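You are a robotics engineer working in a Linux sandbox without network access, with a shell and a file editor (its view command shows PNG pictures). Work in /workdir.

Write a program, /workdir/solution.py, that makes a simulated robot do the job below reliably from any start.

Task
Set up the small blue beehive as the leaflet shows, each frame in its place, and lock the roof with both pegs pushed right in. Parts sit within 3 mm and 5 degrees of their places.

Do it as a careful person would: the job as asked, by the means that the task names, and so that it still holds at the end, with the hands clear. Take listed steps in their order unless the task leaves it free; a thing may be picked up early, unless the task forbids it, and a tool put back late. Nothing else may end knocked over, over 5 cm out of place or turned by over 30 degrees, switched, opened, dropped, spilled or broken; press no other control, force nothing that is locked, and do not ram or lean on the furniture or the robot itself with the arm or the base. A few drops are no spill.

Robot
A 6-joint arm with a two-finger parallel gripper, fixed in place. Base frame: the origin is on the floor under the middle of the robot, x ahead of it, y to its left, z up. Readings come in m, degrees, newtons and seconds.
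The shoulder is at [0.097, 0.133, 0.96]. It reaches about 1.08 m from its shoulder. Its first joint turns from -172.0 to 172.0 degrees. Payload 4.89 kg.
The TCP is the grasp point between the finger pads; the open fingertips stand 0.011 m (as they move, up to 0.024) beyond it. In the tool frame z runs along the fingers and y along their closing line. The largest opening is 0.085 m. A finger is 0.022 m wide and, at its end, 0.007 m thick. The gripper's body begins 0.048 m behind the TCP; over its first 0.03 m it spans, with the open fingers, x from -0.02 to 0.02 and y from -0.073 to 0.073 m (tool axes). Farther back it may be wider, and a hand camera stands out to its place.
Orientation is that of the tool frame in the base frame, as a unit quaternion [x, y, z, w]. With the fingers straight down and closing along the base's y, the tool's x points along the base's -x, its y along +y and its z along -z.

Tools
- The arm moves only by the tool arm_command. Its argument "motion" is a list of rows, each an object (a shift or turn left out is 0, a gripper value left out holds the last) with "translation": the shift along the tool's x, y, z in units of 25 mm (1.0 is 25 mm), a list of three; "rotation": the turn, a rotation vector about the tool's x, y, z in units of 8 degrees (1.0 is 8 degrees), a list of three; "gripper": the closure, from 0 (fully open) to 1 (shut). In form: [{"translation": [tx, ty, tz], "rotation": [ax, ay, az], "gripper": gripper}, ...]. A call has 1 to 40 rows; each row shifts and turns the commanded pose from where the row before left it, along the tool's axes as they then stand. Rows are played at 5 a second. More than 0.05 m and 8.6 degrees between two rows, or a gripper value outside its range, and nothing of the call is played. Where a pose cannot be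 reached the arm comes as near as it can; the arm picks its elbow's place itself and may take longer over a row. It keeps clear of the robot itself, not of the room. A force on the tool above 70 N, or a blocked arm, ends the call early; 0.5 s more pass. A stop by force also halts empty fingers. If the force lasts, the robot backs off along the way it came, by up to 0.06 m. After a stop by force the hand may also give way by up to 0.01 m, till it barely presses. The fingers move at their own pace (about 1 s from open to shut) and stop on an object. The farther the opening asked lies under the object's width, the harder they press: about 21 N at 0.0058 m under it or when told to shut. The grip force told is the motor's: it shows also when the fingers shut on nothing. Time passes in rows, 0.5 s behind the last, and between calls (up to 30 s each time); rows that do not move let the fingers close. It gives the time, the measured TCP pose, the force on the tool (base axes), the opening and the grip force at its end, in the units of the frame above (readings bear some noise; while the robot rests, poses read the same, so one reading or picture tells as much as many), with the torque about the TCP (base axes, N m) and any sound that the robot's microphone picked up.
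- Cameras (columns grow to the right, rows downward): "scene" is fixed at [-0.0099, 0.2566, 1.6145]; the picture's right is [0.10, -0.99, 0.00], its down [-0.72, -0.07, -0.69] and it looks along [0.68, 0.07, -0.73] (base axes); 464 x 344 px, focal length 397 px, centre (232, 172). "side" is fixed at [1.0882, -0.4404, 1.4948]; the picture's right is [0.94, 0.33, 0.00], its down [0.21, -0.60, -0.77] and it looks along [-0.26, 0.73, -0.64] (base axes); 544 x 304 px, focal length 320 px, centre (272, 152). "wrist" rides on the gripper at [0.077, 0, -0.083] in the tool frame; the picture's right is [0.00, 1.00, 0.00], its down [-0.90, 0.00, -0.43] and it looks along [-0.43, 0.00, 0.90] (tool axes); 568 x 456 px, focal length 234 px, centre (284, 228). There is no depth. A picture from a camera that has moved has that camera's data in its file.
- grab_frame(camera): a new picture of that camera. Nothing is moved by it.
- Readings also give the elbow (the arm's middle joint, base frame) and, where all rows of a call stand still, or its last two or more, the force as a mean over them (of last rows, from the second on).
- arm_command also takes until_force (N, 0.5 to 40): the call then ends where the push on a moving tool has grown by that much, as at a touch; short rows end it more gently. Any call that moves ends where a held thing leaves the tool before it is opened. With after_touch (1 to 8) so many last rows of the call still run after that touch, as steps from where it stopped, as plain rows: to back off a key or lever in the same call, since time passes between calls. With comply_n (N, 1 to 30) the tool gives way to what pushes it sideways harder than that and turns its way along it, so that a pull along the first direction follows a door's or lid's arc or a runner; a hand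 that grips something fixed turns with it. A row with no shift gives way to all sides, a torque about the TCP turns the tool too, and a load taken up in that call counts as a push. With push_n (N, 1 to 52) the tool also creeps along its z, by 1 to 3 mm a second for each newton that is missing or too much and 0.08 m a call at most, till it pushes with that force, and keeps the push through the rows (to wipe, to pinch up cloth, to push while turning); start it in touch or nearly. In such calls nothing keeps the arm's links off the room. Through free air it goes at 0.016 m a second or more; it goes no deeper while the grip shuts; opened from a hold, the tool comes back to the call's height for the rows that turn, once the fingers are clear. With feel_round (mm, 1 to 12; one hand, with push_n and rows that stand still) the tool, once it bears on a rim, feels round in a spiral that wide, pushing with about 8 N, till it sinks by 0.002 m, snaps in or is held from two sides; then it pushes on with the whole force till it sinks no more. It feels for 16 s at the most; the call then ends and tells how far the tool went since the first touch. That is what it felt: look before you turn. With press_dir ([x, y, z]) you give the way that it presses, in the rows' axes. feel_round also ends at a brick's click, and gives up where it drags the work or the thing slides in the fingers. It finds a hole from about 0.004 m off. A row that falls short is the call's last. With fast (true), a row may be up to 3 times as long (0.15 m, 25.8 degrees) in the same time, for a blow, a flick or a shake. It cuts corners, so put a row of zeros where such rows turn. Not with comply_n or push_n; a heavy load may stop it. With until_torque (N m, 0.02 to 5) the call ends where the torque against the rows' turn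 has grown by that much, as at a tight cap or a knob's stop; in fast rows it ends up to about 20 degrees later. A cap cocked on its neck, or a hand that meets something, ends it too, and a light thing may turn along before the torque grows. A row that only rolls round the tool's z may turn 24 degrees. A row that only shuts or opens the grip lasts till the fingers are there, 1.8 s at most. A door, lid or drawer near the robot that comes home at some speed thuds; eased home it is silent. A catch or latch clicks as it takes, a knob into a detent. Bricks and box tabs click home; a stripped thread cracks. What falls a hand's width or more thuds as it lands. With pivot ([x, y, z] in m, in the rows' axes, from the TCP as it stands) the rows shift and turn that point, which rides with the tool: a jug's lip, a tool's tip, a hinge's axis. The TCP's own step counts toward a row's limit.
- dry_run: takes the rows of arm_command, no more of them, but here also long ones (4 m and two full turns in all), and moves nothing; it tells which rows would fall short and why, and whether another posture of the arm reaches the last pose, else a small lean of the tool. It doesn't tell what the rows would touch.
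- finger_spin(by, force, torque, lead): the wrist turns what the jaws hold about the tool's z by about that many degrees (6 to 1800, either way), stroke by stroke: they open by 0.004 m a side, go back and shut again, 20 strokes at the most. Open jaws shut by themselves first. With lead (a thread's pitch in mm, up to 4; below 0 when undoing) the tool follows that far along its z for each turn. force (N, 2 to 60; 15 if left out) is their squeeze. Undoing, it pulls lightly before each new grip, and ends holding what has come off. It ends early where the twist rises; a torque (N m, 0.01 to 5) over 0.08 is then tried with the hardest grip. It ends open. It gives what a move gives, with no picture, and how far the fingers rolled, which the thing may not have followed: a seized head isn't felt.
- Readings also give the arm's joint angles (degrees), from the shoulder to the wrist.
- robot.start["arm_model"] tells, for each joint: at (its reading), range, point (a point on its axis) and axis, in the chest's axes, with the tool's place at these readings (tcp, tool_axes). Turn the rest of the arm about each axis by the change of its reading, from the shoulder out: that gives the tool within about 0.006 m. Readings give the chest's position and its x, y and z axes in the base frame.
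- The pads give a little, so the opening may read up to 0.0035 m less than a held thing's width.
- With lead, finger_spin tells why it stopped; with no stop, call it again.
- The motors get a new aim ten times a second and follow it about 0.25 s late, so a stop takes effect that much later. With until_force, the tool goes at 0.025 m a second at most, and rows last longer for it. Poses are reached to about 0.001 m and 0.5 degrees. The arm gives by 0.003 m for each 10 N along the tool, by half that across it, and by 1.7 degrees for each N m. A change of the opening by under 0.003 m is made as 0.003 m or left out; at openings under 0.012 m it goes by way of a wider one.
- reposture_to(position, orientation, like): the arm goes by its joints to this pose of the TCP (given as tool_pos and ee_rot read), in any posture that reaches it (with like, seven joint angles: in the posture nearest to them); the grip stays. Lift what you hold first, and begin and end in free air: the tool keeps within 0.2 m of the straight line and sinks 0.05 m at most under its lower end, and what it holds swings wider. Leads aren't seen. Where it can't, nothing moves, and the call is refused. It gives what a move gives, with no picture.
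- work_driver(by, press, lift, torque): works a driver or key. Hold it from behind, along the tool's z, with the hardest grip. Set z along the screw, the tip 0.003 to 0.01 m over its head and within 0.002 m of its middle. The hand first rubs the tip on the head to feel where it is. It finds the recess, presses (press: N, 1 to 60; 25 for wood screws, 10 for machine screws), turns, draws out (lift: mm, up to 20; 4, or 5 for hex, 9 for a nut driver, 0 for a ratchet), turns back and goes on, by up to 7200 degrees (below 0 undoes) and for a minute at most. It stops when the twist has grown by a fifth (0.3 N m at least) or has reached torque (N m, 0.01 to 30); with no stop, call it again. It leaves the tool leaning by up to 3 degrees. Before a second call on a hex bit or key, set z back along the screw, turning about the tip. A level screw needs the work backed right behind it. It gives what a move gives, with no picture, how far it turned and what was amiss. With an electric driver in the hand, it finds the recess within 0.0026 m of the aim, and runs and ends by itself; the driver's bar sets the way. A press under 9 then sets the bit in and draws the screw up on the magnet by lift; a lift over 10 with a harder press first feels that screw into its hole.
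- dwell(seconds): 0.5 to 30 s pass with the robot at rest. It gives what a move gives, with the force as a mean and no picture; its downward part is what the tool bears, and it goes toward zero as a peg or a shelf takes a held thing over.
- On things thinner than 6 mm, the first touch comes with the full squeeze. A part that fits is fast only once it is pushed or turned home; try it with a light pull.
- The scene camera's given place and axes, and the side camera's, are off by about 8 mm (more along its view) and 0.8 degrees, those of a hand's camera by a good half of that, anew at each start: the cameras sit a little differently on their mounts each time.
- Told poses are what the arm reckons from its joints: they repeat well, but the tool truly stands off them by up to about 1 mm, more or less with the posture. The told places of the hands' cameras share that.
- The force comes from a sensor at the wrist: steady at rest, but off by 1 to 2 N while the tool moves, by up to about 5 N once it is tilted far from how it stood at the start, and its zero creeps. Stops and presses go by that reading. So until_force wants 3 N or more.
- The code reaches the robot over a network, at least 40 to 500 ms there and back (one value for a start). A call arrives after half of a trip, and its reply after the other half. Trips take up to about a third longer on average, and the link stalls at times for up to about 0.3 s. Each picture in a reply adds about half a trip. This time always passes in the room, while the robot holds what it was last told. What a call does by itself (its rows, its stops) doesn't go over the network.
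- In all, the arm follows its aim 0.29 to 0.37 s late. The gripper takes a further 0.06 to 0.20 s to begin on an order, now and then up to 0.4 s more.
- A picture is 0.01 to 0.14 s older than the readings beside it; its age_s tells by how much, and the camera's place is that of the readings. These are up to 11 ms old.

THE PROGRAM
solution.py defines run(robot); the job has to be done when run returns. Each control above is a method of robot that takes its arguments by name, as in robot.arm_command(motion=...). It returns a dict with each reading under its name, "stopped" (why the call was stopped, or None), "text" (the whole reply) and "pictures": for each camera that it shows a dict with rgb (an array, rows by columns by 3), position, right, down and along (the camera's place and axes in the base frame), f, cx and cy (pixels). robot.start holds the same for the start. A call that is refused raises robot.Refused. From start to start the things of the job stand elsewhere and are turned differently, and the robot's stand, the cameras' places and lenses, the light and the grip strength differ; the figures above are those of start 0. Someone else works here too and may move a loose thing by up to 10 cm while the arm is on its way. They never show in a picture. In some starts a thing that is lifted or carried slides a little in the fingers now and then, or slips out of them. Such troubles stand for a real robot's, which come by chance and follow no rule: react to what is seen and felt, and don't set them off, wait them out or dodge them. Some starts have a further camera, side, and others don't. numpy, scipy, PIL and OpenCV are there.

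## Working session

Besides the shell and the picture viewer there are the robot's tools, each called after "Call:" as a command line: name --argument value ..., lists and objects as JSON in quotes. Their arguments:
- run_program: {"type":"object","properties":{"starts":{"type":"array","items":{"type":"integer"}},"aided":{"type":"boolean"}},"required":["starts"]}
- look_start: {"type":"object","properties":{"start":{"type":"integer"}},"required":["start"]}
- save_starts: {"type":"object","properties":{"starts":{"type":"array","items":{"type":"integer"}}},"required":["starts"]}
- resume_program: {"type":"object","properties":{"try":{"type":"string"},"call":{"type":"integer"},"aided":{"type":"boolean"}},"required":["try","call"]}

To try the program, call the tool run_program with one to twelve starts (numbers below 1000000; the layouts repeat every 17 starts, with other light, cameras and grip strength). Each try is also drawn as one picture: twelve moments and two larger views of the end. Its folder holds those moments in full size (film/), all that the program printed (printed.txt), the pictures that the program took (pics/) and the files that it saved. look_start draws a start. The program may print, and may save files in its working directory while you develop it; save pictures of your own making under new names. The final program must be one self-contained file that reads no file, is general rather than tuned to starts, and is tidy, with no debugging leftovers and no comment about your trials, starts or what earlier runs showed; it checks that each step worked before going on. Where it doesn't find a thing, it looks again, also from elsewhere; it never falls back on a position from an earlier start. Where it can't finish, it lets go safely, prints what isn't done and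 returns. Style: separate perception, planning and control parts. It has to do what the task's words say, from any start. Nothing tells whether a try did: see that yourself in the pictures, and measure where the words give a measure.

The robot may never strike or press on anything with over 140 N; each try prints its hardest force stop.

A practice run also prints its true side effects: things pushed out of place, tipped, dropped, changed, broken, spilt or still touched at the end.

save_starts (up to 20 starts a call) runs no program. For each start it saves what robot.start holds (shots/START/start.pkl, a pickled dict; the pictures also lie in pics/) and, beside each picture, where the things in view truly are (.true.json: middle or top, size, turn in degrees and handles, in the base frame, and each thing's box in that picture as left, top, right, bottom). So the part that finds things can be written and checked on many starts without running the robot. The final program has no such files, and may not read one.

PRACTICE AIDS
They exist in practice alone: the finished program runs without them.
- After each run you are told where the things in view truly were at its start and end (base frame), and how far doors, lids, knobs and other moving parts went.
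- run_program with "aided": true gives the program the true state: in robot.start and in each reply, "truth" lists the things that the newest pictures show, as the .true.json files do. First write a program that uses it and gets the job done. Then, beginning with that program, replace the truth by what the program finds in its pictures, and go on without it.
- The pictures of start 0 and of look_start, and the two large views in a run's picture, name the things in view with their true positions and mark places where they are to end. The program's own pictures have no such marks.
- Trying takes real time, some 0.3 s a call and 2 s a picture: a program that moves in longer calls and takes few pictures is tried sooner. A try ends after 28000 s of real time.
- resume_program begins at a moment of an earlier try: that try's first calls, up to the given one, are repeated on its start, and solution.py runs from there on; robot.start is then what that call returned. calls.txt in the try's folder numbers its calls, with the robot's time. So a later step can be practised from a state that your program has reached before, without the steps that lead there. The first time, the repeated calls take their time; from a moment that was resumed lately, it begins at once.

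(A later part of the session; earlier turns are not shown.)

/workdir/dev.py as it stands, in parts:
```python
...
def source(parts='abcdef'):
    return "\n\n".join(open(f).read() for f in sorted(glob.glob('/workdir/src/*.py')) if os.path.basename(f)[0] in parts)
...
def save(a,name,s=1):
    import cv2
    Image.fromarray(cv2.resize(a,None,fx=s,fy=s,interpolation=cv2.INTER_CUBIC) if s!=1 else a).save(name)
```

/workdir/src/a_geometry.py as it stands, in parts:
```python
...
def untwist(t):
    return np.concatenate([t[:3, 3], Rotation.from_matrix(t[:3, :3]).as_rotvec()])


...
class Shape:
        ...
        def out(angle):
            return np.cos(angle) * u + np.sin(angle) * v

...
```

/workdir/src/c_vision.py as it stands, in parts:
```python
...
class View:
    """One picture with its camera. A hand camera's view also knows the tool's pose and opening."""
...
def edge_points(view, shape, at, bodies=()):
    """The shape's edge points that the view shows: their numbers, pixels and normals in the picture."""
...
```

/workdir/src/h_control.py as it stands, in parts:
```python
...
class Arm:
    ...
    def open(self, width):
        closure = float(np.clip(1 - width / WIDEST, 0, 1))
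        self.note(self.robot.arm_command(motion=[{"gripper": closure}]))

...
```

```bash
cd /workdir && cat src/e_kinematics.py src/f_clearance.py src/h_control.py; cat cap1.py dev.py lay.py m1.py
```

```text
# ======================================================================================
# Planning: reach
# ======================================================================================

DOWN = np.diag([-1.0, 1.0, -1.0, 1.0])


def hand_pose(point, heading, lean=0.0, sway=0.0):
    """The tool at a point, fingers down, its camera looking towards the heading.

    A positive lean swings the fingers towards the heading, which lowers the camera; sway tips them sideways.
    """
    return pose(point) @ turn(Z, heading) @ turn(Y, -lean) @ turn(X, sway) @ DOWN


class Kinematics:
    """The arm's measures, and its joint angles for a tool pose (elbow up, wrist not flipped)."""

    def __init__(self, start):
        model = start["arm_model"]
        chest = pose(start["chest position"], np.array(start["chest axes"]).T)
        foot, _, _, elbow, wrist, hub, _ = apply(chest, model["point"])
        tcp = apply(chest, model["tcp"])
        side = chest[:3, :3] @ model["axis"][1]
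        fingers = chest[:3, :3] @ model["axis"][6]

        def in_plane(v):
            return np.linalg.norm(v - (v @ side) * side)

        self.foot = foot
        self.upper, self.fore = in_plane(elbow - foot), in_plane(wrist - elbow)
        self.fore_offset, self.offset = (wrist - foot) @ side, (hub - foot) @ side
        self.hand = (tcp - hub) @ fingers
        self.link = np.linalg.norm(tcp - self.hand * fingers - hub)
        self.limits = np.delete(np.array(model["range"]), 2, axis=0)

    def wrist_axes(self, point, fingers):
        """The wrist's centre, the normal of the arm's plane, and the direction of the link before the wrist."""
        centre = point - self.hand * fingers
        out = centre - self.foot
        swing = np.arctan2(out[1], out[0]) - np.arcsin(min(1.0, self.offset / np.hypot(*out[:2])))
        side = np.array([-np.sin(swing), np.cos(swing), 0.0])
        return centre, side, unit(np.cross(fingers, side))

    def roll(self, tool):
        """The last joint's angle."""
        link = self.wrist_axes(tool[:3, 3], tool[:3, 2])[2]
        return np.degrees(np.arctan2(link @ tool[:3, 1], -link @ tool[:3, 0]))

    def rolled(self, point, fingers, roll):
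        """The tool pose with the fingers this way and the last joint at this angle."""
        link = self.wrist_axes(point, fingers)[2]
        return pose(point, np.column_stack([-link, np.cross(fingers, -link), fingers])) @ turn(Z, roll)

    def solve(self, tool):
        """The six joint angles and points along the arm's outer links, or None if out of reach."""
        fingers = tool[:3, 2]
        centre, side, link = self.wrist_axes(tool[:3, 3], fingers)
        ahead = np.cross(side, Z)
        hub = centre - self.link * link
        out, up = (hub - self.foot) @ ahead, (hub - self.foot)[2]
        cosine = (out ** 2 + up ** 2 - self.upper ** 2 - self.fore ** 2) / (2 * self.upper * self.fore)
        if abs(cosine) > 1:
            return None
        bend = np.arccos(cosine)
        lift = np.arctan2(out, up) - np.arctan2(self.fore * np.sin(bend), self.upper + self.fore * cosine)
        pitch = np.arctan2(link @ ahead, link[2])
        pitch += 2 * np.pi * (pitch < -np.pi / 2)
        joints = np.degrees([np.arctan2(ahead[1], ahead[0]), lift, bend, lift + bend + np.pi / 2 - pitch,
                             np.pi / 2 - np.arcsin(fingers @ side), np.radians(self.roll(tool))])
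        wrist = hub - (self.offset - self.fore_offset) * side
        elbow = self.foot + self.upper * (np.sin(lift) * ahead + np.cos(lift) * Z) + self.fore_offset * side
        links = [centre + 0.03 * fingers, centre - 0.02 * fingers, hub, hub - 0.02 * link, (hub + wrist) / 2, wrist,
                 *(wrist + share * (elbow - wrist) for share in (0.15, 0.3, 0.5, 0.75))]
        return joints, np.array(links)

    def swing(self, start, end, share):
        """A pose on the way round the robot's foot, with the last joint turning evenly and so within its range."""
        ends = np.array([start[:3, 3], end[:3, 3]]) - self.foot
        radii, angles = np.hypot(ends[:, 0], ends[:, 1]), np.arctan2(ends[:, 1], ends[:, 0])
        weights = np.array([1 - share, share])
        radius, angle = weights @ radii, weights @ angles
        point = self.foot + [radius * np.cos(angle), radius * np.sin(angle), weights @ ends[:, 2]]
        fingers = unit(sum(weight * turn(Z, np.degrees(angle - own))[:3, :3] @ tool[:3, 2]
                           for weight, own, tool in zip(weights, angles, (start, end))))
        return self.rolled(point, fingers, weights @ [self.roll(start), self.roll(end)])
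# ======================================================================================
# Planning: clearance and routes
# ======================================================================================

LINK_RADIUS = 52 * MM
NEAREST_WRIST = 0.29
TRAVEL_MARGIN = 12 * MM


@functools.cache
def hand_points(millimetres):
    """Points on the hand's surface at an opening (tool frame), and the room that each one needs round it."""
    solids = hand_solids(millimetres)
    groups = [(solid.surface(4 * MM), 0.0) for solid in solids[0:2] + solids[4:6]]
    groups += [(solid.surface(8 * MM), 1.5 * MM) for solid in solids[2:4] + solids[6:]]
    groups += [(MM * np.array([(0, 0, z) for z in range(-100, -190, -20)]), 43 * MM),
               (box((60, 92), (-46, 46), (-112, -76)).surface(12 * MM), 5 * MM),
               (box((30, 60), (-15, 15), (-125, -95)).surface(12 * MM), 5 * MM)]
    return (np.vstack([points for points, _ in groups]),
            np.concatenate([np.full(len(points), room) for points, room in groups]))


def clearance(points, room, bodies, enough=30 * MM):
    """The least free distance between points, each with room round it, and bodies; at most `enough`."""
    room = np.broadcast_to(room, len(points))
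    least = enough
    for solids, at in bodies:
        local = apply(inverse(at), points)
        low, high = (local - room[:, None]).min(0) - least, (local + room[:, None]).max(0) + least
        for solid in solids:
            if (solid.corners.max(0) > low).all() and (solid.corners.min(0) < high).all():
                least = min(least, (solid.distance(local) - room).min())
    return least


class Load:
    """What the hand is like on a way: its opening, and the shape that it holds with its pose in the tool frame."""

    def __init__(self, opening, shape=None, hold=None):
        self.points, self.room = hand_points(int(np.clip(round(opening / MM), 0, 85)))
        self.laden = shape is not None
        if self.laden:
            self.points = np.vstack([self.points, apply(hold, shape.surface)])
            self.room = np.concatenate([self.room, np.zeros(len(shape.surface))])


class Leg:
    """A stretch of a route: the tool's pose as a function of the share of the way."""

    def __init__(self, along):
        self.along = along
        poses = [along(share) for share in np.linspace(0, 1, 7)]
        self.length, self.angle = 6 * np.max([gap(a, b) for a, b in zip(poses, poses[1:])], axis=0)

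    def poses(self, step, turn_step):
        count = int(max(self.length / step, self.angle / turn_step)) + 1
        return [self.along(share) for share in np.linspace(0, 1, count + 1)]


def line(start, end):
    return Leg(lambda share: blend(start, end, share))


class Planner:
    """Tells where the arm can go without touching anything, and by which way."""

    def __init__(self, start):
        self.arm = Kinematics(start)
        self.bracket = inverse(tool_pose(start)) @ camera_pose(start["pictures"]["wrist"])

    def links(self, tool):
        """Points along the arm, or None where the pose is out of easy reach or the arm would meet itself."""
        solved = self.arm.solve(tool)
        if solved is None:
            return None
        (swing, _, bend, pitch, yaw, roll), links = solved
        fine = (abs(swing) < 165 and 14 < bend < 148 and -10 < pitch < 165 and 25 < yaw < 155 and abs(roll) < 172
                and np.hypot(*(links[1] - self.arm.foot)[:2]) > NEAREST_WRIST)
        return links if fine else None

    def free(self, tool, load, bodies):
        """The free distance round the arm, the hand and its load; far below zero where it is out of reach."""
        links = self.links(tool)
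        if links is None:
            return -1.0
        return clearance(np.vstack([apply(tool, load.points), links]),
                         np.concatenate([load.room, np.full(len(links), LINK_RADIUS)]), bodies)

    def passes(self, leg, load, bodies, margin, step=15 * MM):
        poses = leg.poses(step, 6.0)
        return (all(self.links(tool) is not None for tool in poses[1:])
                and all(self.free(tool, load, bodies) >= margin for tool in poses[1:]))

    def raised(self, tool, height, inward):
        out = tool.copy()
        out[2, 3] = max(tool[2, 3], height)
        out[:2, 3] -= inward * unit((tool[:3, 3] - self.arm.foot)[:2])
        return out

    def ways_up(self, tool, height, load, bodies):
        """A free way from a pose up to a height, as its corners: straight up, or partly inwards if reach is short."""
        margin = min(TRAVEL_MARGIN / 2, self.free(tool, load, bodies) - 0.7 * MM)
        for inward, share in ((0, 0), (0.04, 0.5), (0.04, 0), (0.09, 0.5), (0.09, 0), (0.15, 0)):
            corners = [tool, self.raised(tool, tool[2, 3] + share * (height - tool[2, 3]), 0),
                       self.raised(tool, height, inward)]
            corners = [tool] + [b for a, b in zip(corners, corners[1:]) if gap(a, b)[0] > 0.1 * MM]
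            if all(self.passes(line(a, b), load, bodies, margin) for a, b in zip(corners, corners[1:])):
                return corners
        return None

    def route(self, start, end, load, bodies):
        """Legs that lead from one pose to another over whatever stands between them, or None."""
        ends = min(self.free(start, load, bodies), self.free(end, load, bodies))
        if self.links(end) is None:
            return None
        distance, angle = gap(start, end)
        if distance < 0.06 and angle < 20 and self.passes(line(start, end), load, bodies,
                                                          min(TRAVEL_MARGIN, ends - 0.7 * MM), 5 * MM):
            return [line(start, end)]
        for height in min(start[2, 3], end[2, 3]) + 0.03 * np.arange(13):
            up, down = self.ways_up(start, height, load, bodies), self.ways_up(end, height, load, bodies)
            if up is None or down is None:
                continue
            across = Leg(functools.partial(self.arm.swing, up[-1], down[-1]))
            if self.passes(across, load, bodies, TRAVEL_MARGIN):
                down = down[::-1]
                return [*map(line, up, up[1:]), across, *map(line, down, down[1:])]
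        return None

    def viewpoints(self, point, distance, heading, lean):
        """Reachable tool poses whose camera has the point well in view, those nearest to the wish first."""
        choices = sorted(itertools.product(range(-180, 180, 15), (-20, -10, 0, 10, 20, 30, 40, 50)),
                         key=lambda choice: abs(choice[0]) / 45 + abs(choice[1]) / 15)
        sight = self.bracket[:3, :3] @ unit((0, -0.12, 1))
        for more_heading, more_lean in choices:
            if -30 <= lean + more_lean <= 45:
                tool = hand_pose(point, heading + more_heading, lean + more_lean)
                tool = tool @ pose(-self.bracket[:3, 3] - distance * sight)
                if self.links(tool) is not None:
                    yield tool
# ======================================================================================
# Control
# ======================================================================================

WIDEST = 0.085
ROW_SHIFT, ROW_TURN, MOST_ROWS = 0.025, 8.0, 40
STILL = {"translation": [0.0, 0.0, 0.0]}


class Arm:
    """The arm and its gripper. Every move starts from the pose last read, with the arm at rest."""

    def __init__(self, robot, bracket):
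        self.robot = robot
        self.bracket = bracket
        self.mount = np.eye(4)
        self.note(robot.start)

    def note(self, reply):
        self.at = tool_pose(reply)
        self.opening = reply["gripper_width"]
        self.force = np.array(reply.get("mean force", reply["force"]), float)
        self.moment = np.array(reply["moment"], float)
        self.stopped = reply.get("stopped")

    def rows(self, poses):
        steps = [untwist(inverse(a) @ b) for a, b in zip([self.at] + poses, poses)]
        return [{"translation": (step[:3] / ROW_SHIFT).tolist(),
                 "rotation": (np.degrees(step[3:]) / ROW_TURN).tolist()} for step in steps]

    def play(self, poses, **options):
        """Runs through the poses, a row for each, and comes to rest. Tells whether nothing stopped it."""
        rows = self.rows(poses) + [STILL] * 2
        for first in range(0, len(rows), MOST_ROWS):
            self.note(self.robot.arm_command(motion=rows[first:first + MOST_ROWS], **options))
            if self.stopped:
                return False
        return True

    def follow(self, legs, laden=False):
        """Follows a route, easing in and out of each leg. Tells whether it got to the end."""
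        step, turn_step = (0.02, 4.0) if laden else (0.03, 5.2)
        poses = []
        for leg in legs:
            shares = np.linspace(0, 1, int(max(leg.length / step, leg.angle / turn_step)) + 3)[1:]
            poses += [leg.along(share * share * (3 - 2 * share)) for share in shares]
        if not self.play(poses):
            return False
        distance, angle = gap(self.at, poses[-1])
        return distance < 4 * MM and angle < 2

    def feel(self, end, force, step=2 * MM, **options):
        """Goes straight to a pose in short rows, unless the push on the tool grows by the force on the way."""
        return self.play(line(self.at, end).poses(step, 1.0)[1:], until_force=force, **options)

    def open(self, width):
        closure = float(np.clip(1 - width / WIDEST, 0, 1))
        self.note(self.robot.arm_command(motion=[{"gripper": closure}]))

    def shut(self):
        self.open(0.0)

    def rest(self):
        self.note(self.robot.dwell(seconds=0.5))

    def look(self):
        view = View(self.robot.grab_frame(camera="wrist")["pictures"]["wrist"])
        self.at = view.told @ inverse(self.bracket)
        view.camera, view.tool, view.opening = view.told @ self.mount, self.at, self.opening
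        return view

    def look_from(self, camera):
        return View(self.robot.grab_frame(camera=camera)["pictures"][camera])
import pickle,time
def run(robot):
    plan=Planner(robot.start); arm=Arm(robot,plan.bracket); store=[]
    def look(tag):
        r=robot.grab_frame(camera='wrist'); view=View(r['pictures']['wrist'])
        arm.at = view.told @ inverse(arm.bracket)
        view.camera, view.tool, view.opening = view.told @ arm.mount, arm.at, arm.opening
        store.append(dict(pic=r['pictures']['wrist'],tool=arm.at,opening=arm.opening,tag=tag,truth=r.get('truth'),mount=arm.mount)); return view
    def visit(point,distance,heading,lean,bodies,tag):
        load=Load(arm.opening)
        for tool in plan.viewpoints(point,distance,heading,lean):
            if plan.free(tool,load,bodies)<0.015: continue
            legs=plan.route(arm.at,tool,load,bodies)
            if legs is None: continue
            ok=arm.follow(legs)
            if not ok: print('short',tag,gap(arm.at,tool),arm.stopped,plan.arm.solve(tool)[0].round())
            return look(tag)
        print('no viewpoint',tag)
    def zone(h,top): return [([box((-900,900),(-900,900),(-100,top)),box((-900,900),(240,900),(0,275))],h)]
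    rough=spot_hive(View(robot.start['pictures']['scene']),arm.at[2,3])[0]
    if (rough[:3,1]@(rough[:3,3]-plan.arm.foot))<0: rough=rough@turn(Z,180)
    v=visit(apply(rough,(0,0,0.116)),0.36,yaw_of(rough)+90,-10,zone(rough,200),'first')
    f=sight_hive(v,rough); hive=f.at; print('first',hive[:3,3].round(4),round(yaw_of(hive),1),f.support)
    views=[v]
    for (x,y,z),d,h,l in (((0,0,116),0.2,0,-15),((0,0,116),0.2,-60,5),((0,0,116),0.2,-130,-10),((0,-40,90),0.25,0,25),((0,0,116),0.2,60,5),((0,0,116),0.2,130,-10)):
        views.append(visit(apply(hive,MM*np.array((x,y,z))),d,yaw_of(hive)+90+h,l,zone(hive,130),'cal'))
    t=time.time(); f,arm.mount=calibrate(views,hive); hive=f.at; d=untwist(arm.mount)
    print('cal',hive[:3,3].round(4),round(yaw_of(hive),2),round(f.support,2),(d[:3]*1000).round(1),np.degrees(d[3:]).round(2),'%.1fs'%(time.time()-t))
    for x in (-380,-230,-80,70,220,370,480):
        visit(apply(hive,MM*np.array((x,-60,0))),0.29,yaw_of(hive)+90,-15,zone(hive,130),'survey')
    for x,y in ((400,-170),(200,-170),(0,-170),(-330,-150)):
        visit(apply(hive,MM*np.array((x,y,0))),0.27,yaw_of(hive)+90,10,zone(hive,130),'survey2')
    pickle.dump(dict(views=store,hive=hive,mount=arm.mount),open('views.pkl','wb'))
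import glob,os,json,pickle
from PIL import Image
def source(parts='abcdef'):
    return "\n\n".join(open(f).read() for f in sorted(glob.glob('/workdir/src/*.py')) if os.path.basename(f)[0] in parts)
def loadpic(path):
    import numpy as np
    p=json.load(open(path[:-4]+'.json'))
    for k in ('position','right','down','along'): p[k]=np.array(p[k])
    p['rgb']=np.array(Image.open(path).convert('RGB')); return p
def save(a,name,s=1):
    import cv2
    Image.fromarray(cv2.resize(a,None,fx=s,fy=s,interpolation=cv2.INTER_CUBIC) if s!=1 else a).save(name)
from m1 import *
import glob
exec(source('e'))
LAY={};START={}
for k in range(17):
    d={}
    for f in sorted(glob.glob(f'shots/{k}/pics/*.true.json')):
        t=json.load(open(f)); t=t if isinstance(t,list) else t.get('things',t)
        for o in t: d[(o['name'],tuple(o['centre']))]=o
    LAY[k]=list(d.values()); START[k]=pickle.load(open(f'shots/{k}/start.pkl','rb'))
def hive_of(k):
    g=[o for o in LAY[k] if o['name']=='entrance gate'][0]['centre']
    return flat_pose(g[0]-0.124,g[1]+0.298,0.752,-45)@shift(0,0.0165,0)
if __name__=='__main__':
  for k in range(17):
    kin=Kinematics(START[k]); H=hive_of(k)
    out=f'{k:2d} foot {kin.foot.round(2)} hive {H[0,3]:.2f},{H[1,3]:.2f} '
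    for o in sorted(LAY[k],key=lambda o:o['name']):
        n={'hive roof':'roof','queen cage':'cage','crown board':'crown','cork bung':'cork','roof peg':'peg'}.get(o['name'])
        if n:
            p=apply(inverse(H),o['centre'])*1000; v=np.array(o['centre'])-kin.foot
            out+=f"| {n} {p[0]:.0f},{p[1]:.0f} {wrap(o['yaw']+45):.0f}"+(f" r{np.hypot(*v[:2]):.2f} rel{wrap(o['yaw']-np.degrees(np.arctan2(v[1],v[0]))):.0f}" if n in('roof','cage') else '')+(f" z{o['foot_top_z'][0]}" if o['foot_top_z'][0]<0.751 else '')+(f" T{o['tilt']}" if o['tilt'] else '')
    print(out)
from m0 import *
exec(source('abc'))
np.set_printoptions(precision=2,suppress=True,linewidth=150)
a=np.radians(25.5)
MOUNT=pose((0.0768,0,-0.0827),np.array([[0,1,0],[-np.cos(a),0,-np.sin(a)],[-np.sin(a),0,np.cos(a)]]).T)
def V(n,run='005_start10',opening=0.085,D=None):
    v=View(P(n,run)); v.tool=v.told@inverse(MOUNT); v.opening=opening
    if D is not None: v.camera=v.told@D
    return v
def overlay(v,items,s=3,crop=None,hand=False,bodies=()):
    im=cv2.resize(v.rgb,None,fx=s,fy=s,interpolation=cv2.INTER_CUBIC); allp=[]
    for shape,at in items:
        idx,px,n=edge_points(v,shape,at,bodies); allp.append(px)
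        for p in px: cv2.circle(im,tuple(np.round(((p+0.5)*s-0.5)*4).astype(int)),3,(255,0,0),-1,cv2.LINE_AA,2)
    if hand:
        g=np.stack(np.meshgrid(np.arange(v.width),np.arange(v.height)),-1).reshape(-1,2)
        rays=np.c_[(g-v.centre)/v.focal,np.ones(len(g))]*0.3
        m=v.hand_hides(apply(v.camera,rays)).reshape(v.height,v.width).astype(np.uint8)
        cs,_=cv2.findContours(cv2.resize(m,None,fx=s,fy=s,interpolation=cv2.INTER_NEAREST),cv2.RETR_LIST,cv2.CHAIN_APPROX_NONE); cv2.drawContours(im,cs,-1,(0,255,0),1)
    if crop is not None and len(np.vstack(allp)):
        px=np.vstack(allp); lo=np.maximum((px.min(0)-crop)*s,0).astype(int); hi=((px.max(0)+crop)*s).astype(int); im=im[lo[1]:hi[1],lo[0]:hi[0]]
    return im
def tile(ims,name,cols=2,s=1):
    h=max(i.shape[0] for i in ims); w=max(i.shape[1] for i in ims)
    ims=[np.pad(i,((0,h-i.shape[0]),(0,w-i.shape[1]),(0,0))) for i in ims]
    while len(ims)%cols: ims.append(ims[0]*0)
    save(np.vstack([np.hstack(ims[k:k+cols]) for k in range(0,len(ims),cols)]),name,s)
def show6(t): d=untwist(t); return np.r_[d[:3]*1000,np.degrees(d[3:])]
def edge_report(shape,views,at,bodies=(),reach=2.5):
    # per edge: offsets (mm) across the edge that best explain all views
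    acc={}
    for v in views:
        idx,px,n=edge_points(v,shape,at,bodies)
        if len(idx)<3: continue
        e=shape.edges[idx]; miss,clear=nearest_edges(v,px,n,e,reach); cr=crowded(px,n,e)
        terms=motion_terms(v,apply(at,shape.points[idx]),n)@at[:3,:3]*MM
        for k in np.unique(e):
            m=(e==k)&(clear>0.4)&~cr
            if m.sum()>=2: acc.setdefault(k,[]).append((terms[m],miss[m]))
    for k,l in sorted(acc.items()):
        if shape.kinds[shape.edges==k][0]==2: continue
        A=np.vstack([a for a,b in l]); b=np.concatenate([b for a,b in l]); w0=np.concatenate([np.full(len(b),1/len(b)) for a,b in l]); x=np.zeros(3)
        for it in range(8):
            w=w0/(1+((b-A@x)/0.5)**2); N=A.T@(A*w[:,None])/0.3**2+np.eye(3)/9; x=np.linalg.solve(N,A.T@(w*b)/0.3**2)
        p=shape.points[shape.edges==k].mean(0)*1000; t=shape.tangents[shape.edges==k][0]
        print(f'{k:3d} {shape.tags[k]:8s} dir {"xyz"[np.abs(t).argmax()]} at',p,'->',p+x,'sd',np.sqrt(np.diag(np.linalg.inv(N))),len(l),'rms %.2f'%np.median(np.abs(b-A@x)))
if __name__=='__main__':
    s=Shape(3); s.block((-102,102),(-67,67),(10,116),skip=('-z',)); s.finish()
    vs=[V(n) for n in (4,7,9,11,13,16,18,23,25,30,32)]
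    f,D=fit(s,vs,HIVE,freedom((5,5,0.1),(0.01,0.01,1)),(9,8,6,5,4,3,2,1.5,1.5),mount=np.eye(4))
    print(show6(inverse(HIVE)@f.at),show6(D),f.support)
    edge_report(s,vs,f.at)
    pickle.dump((D,f.at),open('cal10.pkl','wb'))
    hv=[V(n,'006_start10',o,D) for n,o in ((39,0.085),(44,0.0512),(50,0.0252),(54,0.0084))]
    tile([overlay(v,[(s,f.at)],s=2,hand=True)[400:] for v in hv],'v/o.png',s=0.85)
```

Call:
run_program --starts '[0,2,3,5,6,9,11,14,16]' --aided true

```text
start 0: the program ran to its end; ended at 73 s after 36 calls; force stops 0; side effects: none; picture: runs/009_start0/film.png
truly, at the start (base frame, m): red-marked honey frame middle [0.501, 0.623, 0.806], turned -45.0 degrees; pale wax frame middle [0.599, 0.525, 0.806], turned -45.0 degrees; pale wax frame middle [0.469, 0.656, 0.806], turned -45.0 degrees; red-marked honey frame middle [0.566, 0.558, 0.806], turned -45.0 degrees; frame feeder middle [0.534, 0.591, 0.806], turned -45.0 degrees; entrance gate middle [0.819, 0.065, 0.778], turned -45.0 degrees; crown board middle [0.414, 0.463, 0.766], turned -45.0 degrees; queen cage middle [1.015, 0.016, 0.747], turned 150.0 degrees; cork bung middle [0.79, 0.028, 0.763], turned 105.0 degrees; hive roof middle [0.914, 0.248, 0.811], turned 51.0 degrees; roof peg middle [0.62, 0.25, 0.76], turned -121.0 degrees; roof peg middle [0.651, 0.18, 0.76], turned 79.0 degrees
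truly, at the end (base frame, m): red-marked honey frame middle [0.501, 0.623, 0.806], turned -45.0 degrees; pale wax frame middle [0.599, 0.525, 0.806], turned -45.0 degrees; pale wax frame middle [0.469, 0.656, 0.806], turned -45.0 degrees; red-marked honey frame middle [0.566, 0.558, 0.806], turned -45.0 degrees; frame feeder middle [0.534, 0.591, 0.806], turned -45.0 degrees; entrance gate middle [0.819, 0.065, 0.778], turned -45.0 degrees; crown board middle [0.414, 0.463, 0.766], turned -45.0 degrees; queen cage middle [1.015, 0.016, 0.747], turned 150.0 degrees; cork bung middle [0.79, 0.028, 0.763], turned 105.0 degrees; hive roof middle [0.914, 0.248, 0.811], turned 51.0 degrees; roof peg middle [0.62, 0.25, 0.76], turned -121.0 degrees; roof peg middle [0.651, 0.18, 0.76], turned 79.0 degrees; hive board middle [0.668, 0.336, 0.791], turned -45.0 degrees; hive body middle [0.695, 0.363, 0.81], turned -45.0 degrees
first [0.7089 0.3728 0.7548] -44.8 0.9368231046931408
cal [0.7073 0.3751 0.7516] -44.85 0.91 [1.4 0.2 3.8] [-0.06  0.2   0.07] 2.2s

start 2: the program ran to its end; ended at 70 s after 36 calls; force stops 0; side effects: none; picture: runs/009_start2/film.png
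truly, at the start (base frame, m): red-marked honey frame middle [0.501, 0.623, 0.806], turned -45.0 degrees; pale wax frame middle [0.599, 0.525, 0.806], turned -45.0 degrees; pale wax frame middle [0.469, 0.655, 0.806], turned -45.0 degrees; red-marked honey frame middle [0.566, 0.558, 0.806], turned -45.0 degrees; frame feeder middle [0.534, 0.59, 0.806], turned -45.0 degrees; entrance gate middle [0.819, 0.065, 0.778], turned -45.0 degrees; crown board middle [0.328, 0.506, 0.766], turned -44.0 degrees; queen cage middle [0.909, 0.039, 0.779], turned -35.0 degrees; cork bung middle [0.774, 0.107, 0.763], turned 136.0 degrees; hive roof middle [0.911, 0.254, 0.811], turned -143.0 degrees; roof peg middle [0.628, 0.173, 0.76], turned 93.0 degrees; roof peg middle [0.739, 0.143, 0.76], turned 3.0 degrees; hive body middle [0.695, 0.363, 0.81], turned -45.0 degrees; hive board middle [0.668, 0.336, 0.791], turned -45.0 degrees
truly, at the end (base frame, m): red-marked honey frame middle [0.501, 0.623, 0.806], turned -45.0 degrees; pale wax frame middle [0.599, 0.525, 0.806], turned -45.0 degrees; pale wax frame middle [0.469, 0.655, 0.806], turned -45.0 degrees; red-marked honey frame middle [0.566, 0.558, 0.806], turned -45.0 degrees; frame feeder middle [0.534, 0.59, 0.806], turned -45.0 degrees; entrance gate middle [0.819, 0.065, 0.778], turned -45.0 degrees; crown board middle [0.328, 0.506, 0.766], turned -44.0 degrees; queen cage middle [0.909, 0.039, 0.779], turned -35.0 degrees; cork bung middle [0.774, 0.107, 0.763], turned 136.0 degrees; hive roof middle [0.911, 0.254, 0.811], turned -143.0 degrees; roof peg middle [0.628, 0.173, 0.76], turned 93.0 degrees; roof peg middle [0.739, 0.143, 0.76], turned 3.0 degrees; hive board middle [0.668, 0.336, 0.791],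 turned -45.0 degrees; hive body middle [0.695, 0.363, 0.81], turned -45.0 degrees
first [0.7067 0.3823 0.7527] -44.8 0.9530685920577617
cal [0.7073 0.3748 0.7516] -44.82 0.92 [-1.  -4.4 -1.5] [ 0.24 -0.55  0.05] 2.6s

start 3: the program ran to its end; ended at 69 s after 36 calls; force stops 0; side effects: none; picture: runs/009_start3/film.png
truly, at the start (base frame, m): red-marked honey frame middle [0.36, 0.552, 0.806], turned -45.0 degrees; pale wax frame middle [0.457, 0.455, 0.806], turned -45.0 degrees; pale wax frame middle [0.327, 0.585, 0.806], turned -45.0 degrees; red-marked honey frame middle [0.425, 0.487, 0.806], turned -45.0 degrees; frame feeder middle [0.392, 0.52, 0.806], turned -45.0 degrees; entrance gate middle [0.677, -0.006, 0.778], turned -45.0 degrees; crown board middle [0.272, 0.392, 0.766], turned -45.0 degrees; queen cage middle [0.692, -0.125, 0.779], turned -104.0 degrees; cork bung middle [0.584, 0.01, 0.763], turned 77.0 degrees; hive roof middle [0.842, 0.156, 0.811], turned 88.0 degrees; roof peg middle [0.535, 0.142, 0.76], turned 29.0 degrees; roof peg middle [0.579, 0.063, 0.76], turned -45.0 degrees; hive body middle [0.554, 0.292, 0.81], turned -45.0 degrees; hive board middle [0.527, 0.265, 0.791], turned -45.0 degrees
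truly, at the end (base frame, m): red-marked honey frame middle [0.36, 0.552, 0.806], turned -45.0 degrees; pale wax frame middle [0.457, 0.455, 0.806], turned -45.0 degrees; pale wax frame middle [0.327, 0.585, 0.806], turned -45.0 degrees; red-marked honey frame middle [0.425, 0.487, 0.806], turned -45.0 degrees; frame feeder middle [0.392, 0.52, 0.806], turned -45.0 degrees; entrance gate middle [0.677, -0.006, 0.778], turned -45.0 degrees; crown board middle [0.272, 0.392, 0.766], turned -45.0 degrees; queen cage middle [0.692, -0.125, 0.779], turned -104.0 degrees; cork bung middle [0.584, 0.01, 0.763], turned 77.0 degrees; hive roof middle [0.842, 0.156, 0.811], turned 88.0 degrees; roof peg middle [0.535, 0.142, 0.76], turned 29.0 degrees; roof peg middle [0.579, 0.063, 0.76], turned -45.0 degrees; hive board middle [0.527, 0.265, 0.791], turned -45.0 degrees; hive body middle [0.554, 0.292, 0.81], turned -45.0 degrees
first [0.5654 0.2955 0.7505] -44.6 0.9494584837545126
cal [0.566  0.3043 0.7516] -44.99 0.89 [2.3 7.  0.5] [-0.03  0.54  0.47] 1.5s

start 5: the program ran to its end; ended at 75 s after 36 calls; force stops 0; side effects: none; picture: runs/009_start5/film.png
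truly, at the start (base frame, m): red-marked honey frame middle [0.501, 0.623, 0.806], turned -45.0 degrees; pale wax frame middle [0.599, 0.525, 0.806], turned -45.0 degrees; pale wax frame middle [0.469, 0.655, 0.806], turned -45.0 degrees; red-marked honey frame middle [0.566, 0.558, 0.806], turned -45.0 degrees; frame feeder middle [0.534, 0.59, 0.806], turned -45.0 degrees; entrance gate middle [0.819, 0.065, 0.778], turned -45.0 degrees; crown board middle [0.416, 0.433, 0.766], turned 134.0 degrees; queen cage middle [0.796, -0.023, 0.779], turned -109.0 degrees; cork bung middle [0.856, 0.109, 0.763], turned -146.0 degrees; hive roof middle [0.942, 0.25, 0.811], turned -51.0 degrees; roof peg middle [0.681, 0.221, 0.76], turned -140.0 degrees; roof peg middle [0.764, 0.145, 0.76], turned -129.0 degrees
truly, at the end (base frame, m): red-marked honey frame middle [0.501, 0.623, 0.806], turned -45.0 degrees; pale wax frame middle [0.599, 0.525, 0.806], turned -45.0 degrees; pale wax frame middle [0.469, 0.655, 0.806], turned -45.0 degrees; red-marked honey frame middle [0.566, 0.558, 0.806], turned -45.0 degrees; frame feeder middle [0.534, 0.59, 0.806], turned -45.0 degrees; entrance gate middle [0.819, 0.065, 0.778], turned -45.0 degrees; crown board middle [0.416, 0.433, 0.766], turned 134.0 degrees; queen cage middle [0.796, -0.023, 0.779], turned -109.0 degrees; cork bung middle [0.856, 0.109, 0.763], turned -146.0 degrees; hive roof middle [0.942, 0.25, 0.811], turned -51.0 degrees; roof peg middle [0.681, 0.221, 0.76], turned -140.0 degrees; roof peg middle [0.764, 0.145, 0.76], turned -129.0 degrees; hive board middle [0.668, 0.336, 0.791], turned -45.0 degrees; hive body middle [0.695, 0.363, 0.81], turned -45.0 degrees
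first [0.7121 0.3769 0.7411] -44.8 0.9404332129963899
cal [0.707  0.3748 0.7512] -45.04 0.92 [  4.5  -3.8 -11. ] [-0.31 -0.37  0.11] 1.7s

start 6: the program ran to its end; ended at 71 s after 36 calls; force stops 0; side effects: none; picture: runs/009_start6/film.png
truly, at the start (base frame, m): red-marked honey frame middle [0.431, 0.552, 0.806], turned -45.0 degrees; pale wax frame middle [0.528, 0.455, 0.806], turned -45.0 degrees; pale wax frame middle [0.398, 0.585, 0.806], turned -45.0 degrees; red-marked honey frame middle [0.496, 0.487, 0.806], turned -45.0 degrees; frame feeder middle [0.463, 0.52, 0.806], turned -45.0 degrees; entrance gate middle [0.748, -0.006, 0.778], turned -45.0 degrees; crown board middle [0.301, 0.385, 0.766], turned 135.0 degrees; queen cage middle [0.851, -0.053, 0.779], turned 77.0 degrees; cork bung middle [0.686, -0.045, 0.763], turned 93.0 degrees; hive roof middle [0.906, 0.135, 0.811], turned -168.0 degrees; roof peg middle [0.566, 0.08, 0.76], turned 94.0 degrees; roof peg middle [0.617, 0.029, 0.76], turned -122.0 degrees
truly, at the end (base frame, m): red-marked honey frame middle [0.431, 0.552, 0.806], turned -45.0 degrees; pale wax frame middle [0.528, 0.455, 0.806], turned -45.0 degrees; pale wax frame middle [0.398, 0.585, 0.806], turned -45.0 degrees; red-marked honey frame middle [0.496, 0.487, 0.806], turned -45.0 degrees; frame feeder middle [0.463, 0.52, 0.806], turned -45.0 degrees; entrance gate middle [0.748, -0.006, 0.778], turned -45.0 degrees; crown board middle [0.301, 0.385, 0.766], turned 135.0 degrees; queen cage middle [0.851, -0.053, 0.779], turned 77.0 degrees; cork bung middle [0.686, -0.045, 0.763], turned 93.0 degrees; hive roof middle [0.906, 0.135, 0.811], turned -168.0 degrees; roof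 peg middle [0.566, 0.08, 0.76], turned 94.0 degrees; roof peg middle [0.617, 0.029, 0.76], turned -122.0 degrees; hive board middle [0.597, 0.265, 0.791], turned -45.0 degrees; hive body middle [0.625, 0.293, 0.81], turned -45.0 degrees
first [0.6384 0.3046 0.7567] -44.8 0.9097472924187726
cal [0.6365 0.3048 0.7521] -44.94 0.91 [-2.  -0.4  3.6] [0.25 0.45 0.21] 1.7s

start 9: the program ran to its end; ended at 68 s after 36 calls; force stops 0; side effects: none; picture: runs/009_start9/film.png
truly, at the start (base frame, m): red-marked honey frame middle [0.501, 0.694, 0.806], turned -45.0 degrees; pale wax frame middle [0.599, 0.596, 0.806], turned -45.0 degrees; pale wax frame middle [0.469, 0.726, 0.806], turned -45.0 degrees; red-marked honey frame middle [0.566, 0.629, 0.806], turned -45.0 degrees; frame feeder middle [0.534, 0.661, 0.806], turned -45.0 degrees; entrance gate middle [0.819, 0.136, 0.778], turned -45.0 degrees; crown board middle [0.414, 0.534, 0.766], turned -45.0 degrees; queen cage middle [0.867, 0.026, 0.779], turned -17.0 degrees; cork bung middle [0.748, 0.132, 0.763], turned -1.0 degrees; hive roof middle [0.991, 0.277, 0.811], turned 8.0 degrees; roof peg middle [0.663, 0.256, 0.76], turned 83.0 degrees; roof peg middle [0.757, 0.259, 0.76], turned 138.0 degrees; hive body middle [0.695, 0.434, 0.81], turned -45.0 degrees
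truly, at the end (base frame, m): red-marked honey frame middle [0.501, 0.694, 0.806], turned -45.0 degrees; pale wax frame middle [0.599, 0.596, 0.806], turned -45.0 degrees; pale wax frame middle [0.469, 0.726, 0.806], turned -45.0 degrees; red-marked honey frame middle [0.566, 0.629, 0.806], turned -45.0 degrees; frame feeder middle [0.534, 0.661, 0.806], turned -45.0 degrees; entrance gate middle [0.819, 0.136, 0.778], turned -45.0 degrees; crown board middle [0.414, 0.534, 0.766], turned -45.0 degrees; queen cage middle [0.867, 0.026, 0.779], turned -17.0 degrees; cork bung middle [0.748, 0.132, 0.763], turned -1.0 degrees; hive roof middle [0.991, 0.277, 0.811], turned 8.0 degrees; roof peg middle [0.663, 0.256, 0.76], turned 83.0 degrees; roof peg middle [0.757, 0.259, 0.76], turned 138.0 degrees; hive board middle [0.668, 0.407, 0.791], turned -45.0 degrees; hive body middle [0.695, 0.434, 0.81], turned -45.0 degrees
first [0.7049 0.4482 0.7562] -44.4 0.8557692307692307
cal [0.7073 0.4464 0.7511] -44.76 0.91 [-2.1 -1.4  4.3] [-0.03 -0.18  0.32] 1.7s

start 11: the program ran to its end; ended at 72 s after 36 calls; force stops 0; side effects: none; picture: runs/009_start11/film.png
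truly, at the start (base frame, m): red-marked honey frame middle [0.431, 0.764, 0.806], turned -45.0 degrees; pale wax frame middle [0.528, 0.667, 0.806], turned -45.0 degrees; pale wax frame middle [0.398, 0.797, 0.806], turned -45.0 degrees; red-marked honey frame middle [0.496, 0.699, 0.806], turned -45.0 degrees; frame feeder middle [0.463, 0.732, 0.806], turned -45.0 degrees; entrance gate middle [0.748, 0.206, 0.778], turned -45.0 degrees; crown board middle [0.351, 0.634, 0.766], turned 138.0 degrees; queen cage middle [0.843, 0.059, 0.747], turned 129.0 degrees; cork bung middle [0.718, 0.141, 0.763], turned -148.0 degrees; hive roof middle [0.894, 0.361, 0.811], turned 137.0 degrees; roof peg middle [0.565, 0.332, 0.76], turned 10.0 degrees; roof peg middle [0.722, 0.362, 0.76], turned -14.0 degrees
truly, at the end (base frame, m): red-marked honey frame middle [0.431, 0.764, 0.806], turned -45.0 degrees; pale wax frame middle [0.528, 0.667, 0.806], turned -45.0 degrees; pale wax frame middle [0.398, 0.797, 0.806], turned -45.0 degrees; red-marked honey frame middle [0.496, 0.699, 0.806], turned -45.0 degrees; frame feeder middle [0.463, 0.732, 0.806], turned -45.0 degrees; entrance gate middle [0.748, 0.206, 0.778], turned -45.0 degrees; crown board middle [0.351, 0.634, 0.766], turned 138.0 degrees; queen cage middle [0.843, 0.059, 0.747], turned 129.0 degrees; cork bung middle [0.718, 0.141, 0.763], turned -148.0 degrees; hive roof middle [0.894, 0.361, 0.811], turned 137.0 degrees; roof peg middle [0.565, 0.332, 0.76], turned 10.0 degrees; roof peg middle [0.722, 0.362, 0.76], turned -14.0 degrees; hive board middle [0.598, 0.477, 0.791], turned -45.0 degrees; hive body middle [0.625, 0.505, 0.81], turned -45.0 degrees
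first [0.6382 0.5159 0.7546] -45.2 0.9008130081300812
cal [0.6366 0.5161 0.7523] -45.14 0.9 [-0.1 -2.9  1.2] [-0.2   0.23 -0.03] 2.9s

start 14: the program ran to its end; ended at 70 s after 36 calls; force stops 0; side effects: none; picture: runs/009_start14/film.png
truly, at the start (base frame, m): red-marked honey frame middle [0.466, 0.729, 0.806], turned -45.0 degrees; pale wax frame middle [0.564, 0.631, 0.806], turned -45.0 degrees; pale wax frame middle [0.433, 0.762, 0.806], turned -45.0 degrees; red-marked honey frame middle [0.531, 0.664, 0.806], turned -45.0 degrees; frame feeder middle [0.499, 0.697, 0.806], turned -45.0 degrees; entrance gate middle [0.783, 0.171, 0.778], turned -45.0 degrees; crown board middle [0.323, 0.596, 0.766], turned -50.0 degrees; queen cage middle [0.776, 0.103, 0.779], turned 174.0 degrees; cork bung middle [0.726, 0.145, 0.763], turned 168.0 degrees; hive roof middle [0.901, 0.32, 0.811], turned -133.0 degrees; roof peg middle [0.594, 0.349, 0.76], turned -7.0 degrees; roof peg middle [0.699, 0.216, 0.76], turned -140.0 degrees
truly, at the end (base frame, m): red-marked honey frame middle [0.466, 0.729, 0.806], turned -45.0 degrees; pale wax frame middle [0.564, 0.631, 0.806], turned -45.0 degrees; pale wax frame middle [0.433, 0.762, 0.806], turned -45.0 degrees; red-marked honey frame middle [0.531, 0.664, 0.806], turned -45.0 degrees; frame feeder middle [0.499, 0.697, 0.806], turned -45.0 degrees; entrance gate middle [0.783, 0.171, 0.778], turned -45.0 degrees; crown board middle [0.323, 0.596, 0.766], turned -50.0 degrees; queen cage middle [0.776, 0.103, 0.779], turned 174.0 degrees; cork bung middle [0.726, 0.145, 0.763], turned 168.0 degrees; hive roof middle [0.901, 0.32, 0.811], turned -133.0 degrees; roof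 peg middle [0.594, 0.349, 0.76], turned -7.0 degrees; roof peg middle [0.699, 0.216, 0.76], turned -140.0 degrees; hive board middle [0.633, 0.442, 0.791], turned -45.0 degrees; hive body middle [0.66, 0.469, 0.81], turned -45.0 degrees
first [0.6712 0.4826 0.7545] -44.9 0.8413461538461539
cal [0.6713 0.4812 0.7515] -44.85 0.89 [-0.6 -3.2  1.7] [-0.24 -0.03 -0.03] 1.7s

start 16: the program ran to its end; ended at 80 s after 36 calls; force stops 0; side effects: none; picture: runs/009_start16/film.png
truly, at the start (base frame, m): red-marked honey frame middle [0.537, 0.588, 0.806], turned -45.0 degrees; pale wax frame middle [0.634, 0.49, 0.806], turned -45.0 degrees; pale wax frame middle [0.504, 0.62, 0.806], turned -45.0 degrees; red-marked honey frame middle [0.602, 0.523, 0.806], turned -45.0 degrees; frame feeder middle [0.569, 0.555, 0.806], turned -45.0 degrees; entrance gate middle [0.854, 0.03, 0.778], turned -45.0 degrees; crown board middle [0.449, 0.428, 0.766], turned -45.0 degrees; queen cage middle [0.888, -0.103, 0.779], turned -73.0 degrees; cork bung middle [0.779, 0.027, 0.763], turned -102.0 degrees; hive roof middle [0.989, 0.147, 0.811], turned 86.0 degrees; roof peg middle [0.67, 0.19, 0.76], turned 161.0 degrees; roof peg middle [0.73, 0.064, 0.76], turned -36.0 degrees
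truly, at the end (base frame, m): red-marked honey frame middle [0.537, 0.588, 0.806], turned -45.0 degrees; pale wax frame middle [0.634, 0.49, 0.806], turned -45.0 degrees; pale wax frame middle [0.504, 0.62, 0.806], turned -45.0 degrees; red-marked honey frame middle [0.602, 0.523, 0.806], turned -45.0 degrees; frame feeder middle [0.569, 0.555, 0.806], turned -45.0 degrees; entrance gate middle [0.854, 0.03, 0.778], turned -45.0 degrees; crown board middle [0.449, 0.428, 0.766], turned -45.0 degrees; queen cage middle [0.888, -0.103, 0.779], turned -73.0 degrees; cork bung middle [0.779, 0.027, 0.763], turned -102.0 degrees; hive roof middle [0.989, 0.147, 0.811], turned 86.0 degrees; roof peg middle [0.67, 0.19, 0.76], turned 161.0 degrees; roof peg middle [0.73, 0.064, 0.76], turned -36.0 degrees; hive board middle [0.704, 0.301, 0.791], turned -45.0 degrees; hive body middle [0.731, 0.328, 0.81], turned -45.0 degrees
first [0.7368 0.3398 0.7513] -44.3 0.9187725631768953
cal [0.7424 0.3403 0.7515] -44.8 0.91 [-0.3  4.1  1.1] [-0.09 -0.53  0.48] 1.8s
```

View /workdir/start0/pics/000_scene.png

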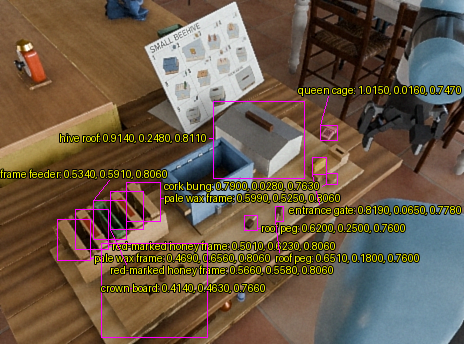

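```bash
cd /workdir && cat > d0.py <<'EOF'
import numpy as np, pickle, cv2, time, json, glob
from dev import *
exec(source('abcd'))
np.set_printoptions(precision=2,suppress=True,linewidth=160)
def load(run):
    d=pickle.load(open(f'runs/{run}/views.pkl','rb')); out=[]
    for r in d['views']:
        v=View(r['pic'],r['tool'],r['opening']); v.camera=v.told@d['mount']; v.tag=r['tag']; v.truth=r['truth']; out.append(v)
    return out,d['hive']
def tile(ims,name,cols=2,s=1):
    h=max(i.shape[0] for i in ims); w=max(i.shape[1] for i in ims)
    ims=[np.pad(i,((0,h-i.shape[0]),(0,w-i.shape[1]),(0,0))) for i in ims]
    while len(ims)%cols: ims.append(ims[0]*0)
    a=np.vstack([np.hstack(ims[k:k+cols]) for k in range(0,len(ims),cols)])
    Image.fromarray(cv2.resize(a,None,fx=s,fy=s,interpolation=cv2.INTER_AREA if s<1 else cv2.INTER_CUBIC)).save(name)
def overlay(v,items,s=3,crop=None,bodies=()):
    im=cv2.resize(v.rgb,None,fx=s,fy=s,interpolation=cv2.INTER_CUBIC); allp=[]
    for shape,at in items:
        idx,px,n=edge_points(v,shape,at,bodies); allp.append(px)
        for p in px: cv2.circle(im,tuple(np.round(((p+0.5)*s-0.5)*4).astype(int)),3,(255,0,0),-1,cv2.LINE_AA,2)
    if crop is not None and len(np.vstack(allp)):
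        px=np.vstack(allp); lo=np.maximum((px.min(0)-crop)*s,0).astype(int); hi=((px.max(0)+crop)*s).astype(int); im=im[lo[1]:hi[1],lo[0]:hi[0]]
    return im
def show6(t): d=untwist(t); return np.r_[d[:3]*1000,np.degrees(d[3:])]
EOF
python -c "
from d0 import *
vs,H=load('009_start0')
tile([v.rgb for v in vs if v.tag.startswith('survey')],'v/o.png',4,0.62)
print(json.dumps([o for o in vs[-3].truth if 'cage' in o['name'] or 'peg' in o['name']],default=str)[:1500])
"
```

```text
[{"name": "queen cage", "centre": [1.015, 0.016, 0.747], "size": [0.016, 0.036, 0.054], "yaw": 150.0, "tilt": 86, "foot_top_z": [0.737, 0.757]}, {"name": "roof peg", "centre": [0.62, 0.25, 0.76], "size": [0.016, 0.045, 0.016], "yaw": -121.0, "tilt": 0, "foot_top_z": [0.752, 0.768]}, {"name": "roof peg", "centre": [0.651, 0.18, 0.76], "size": [0.016, 0.045, 0.016], "yaw": 79.0, "tilt": 0, "foot_top_z": [0.752, 0.768]}]
```

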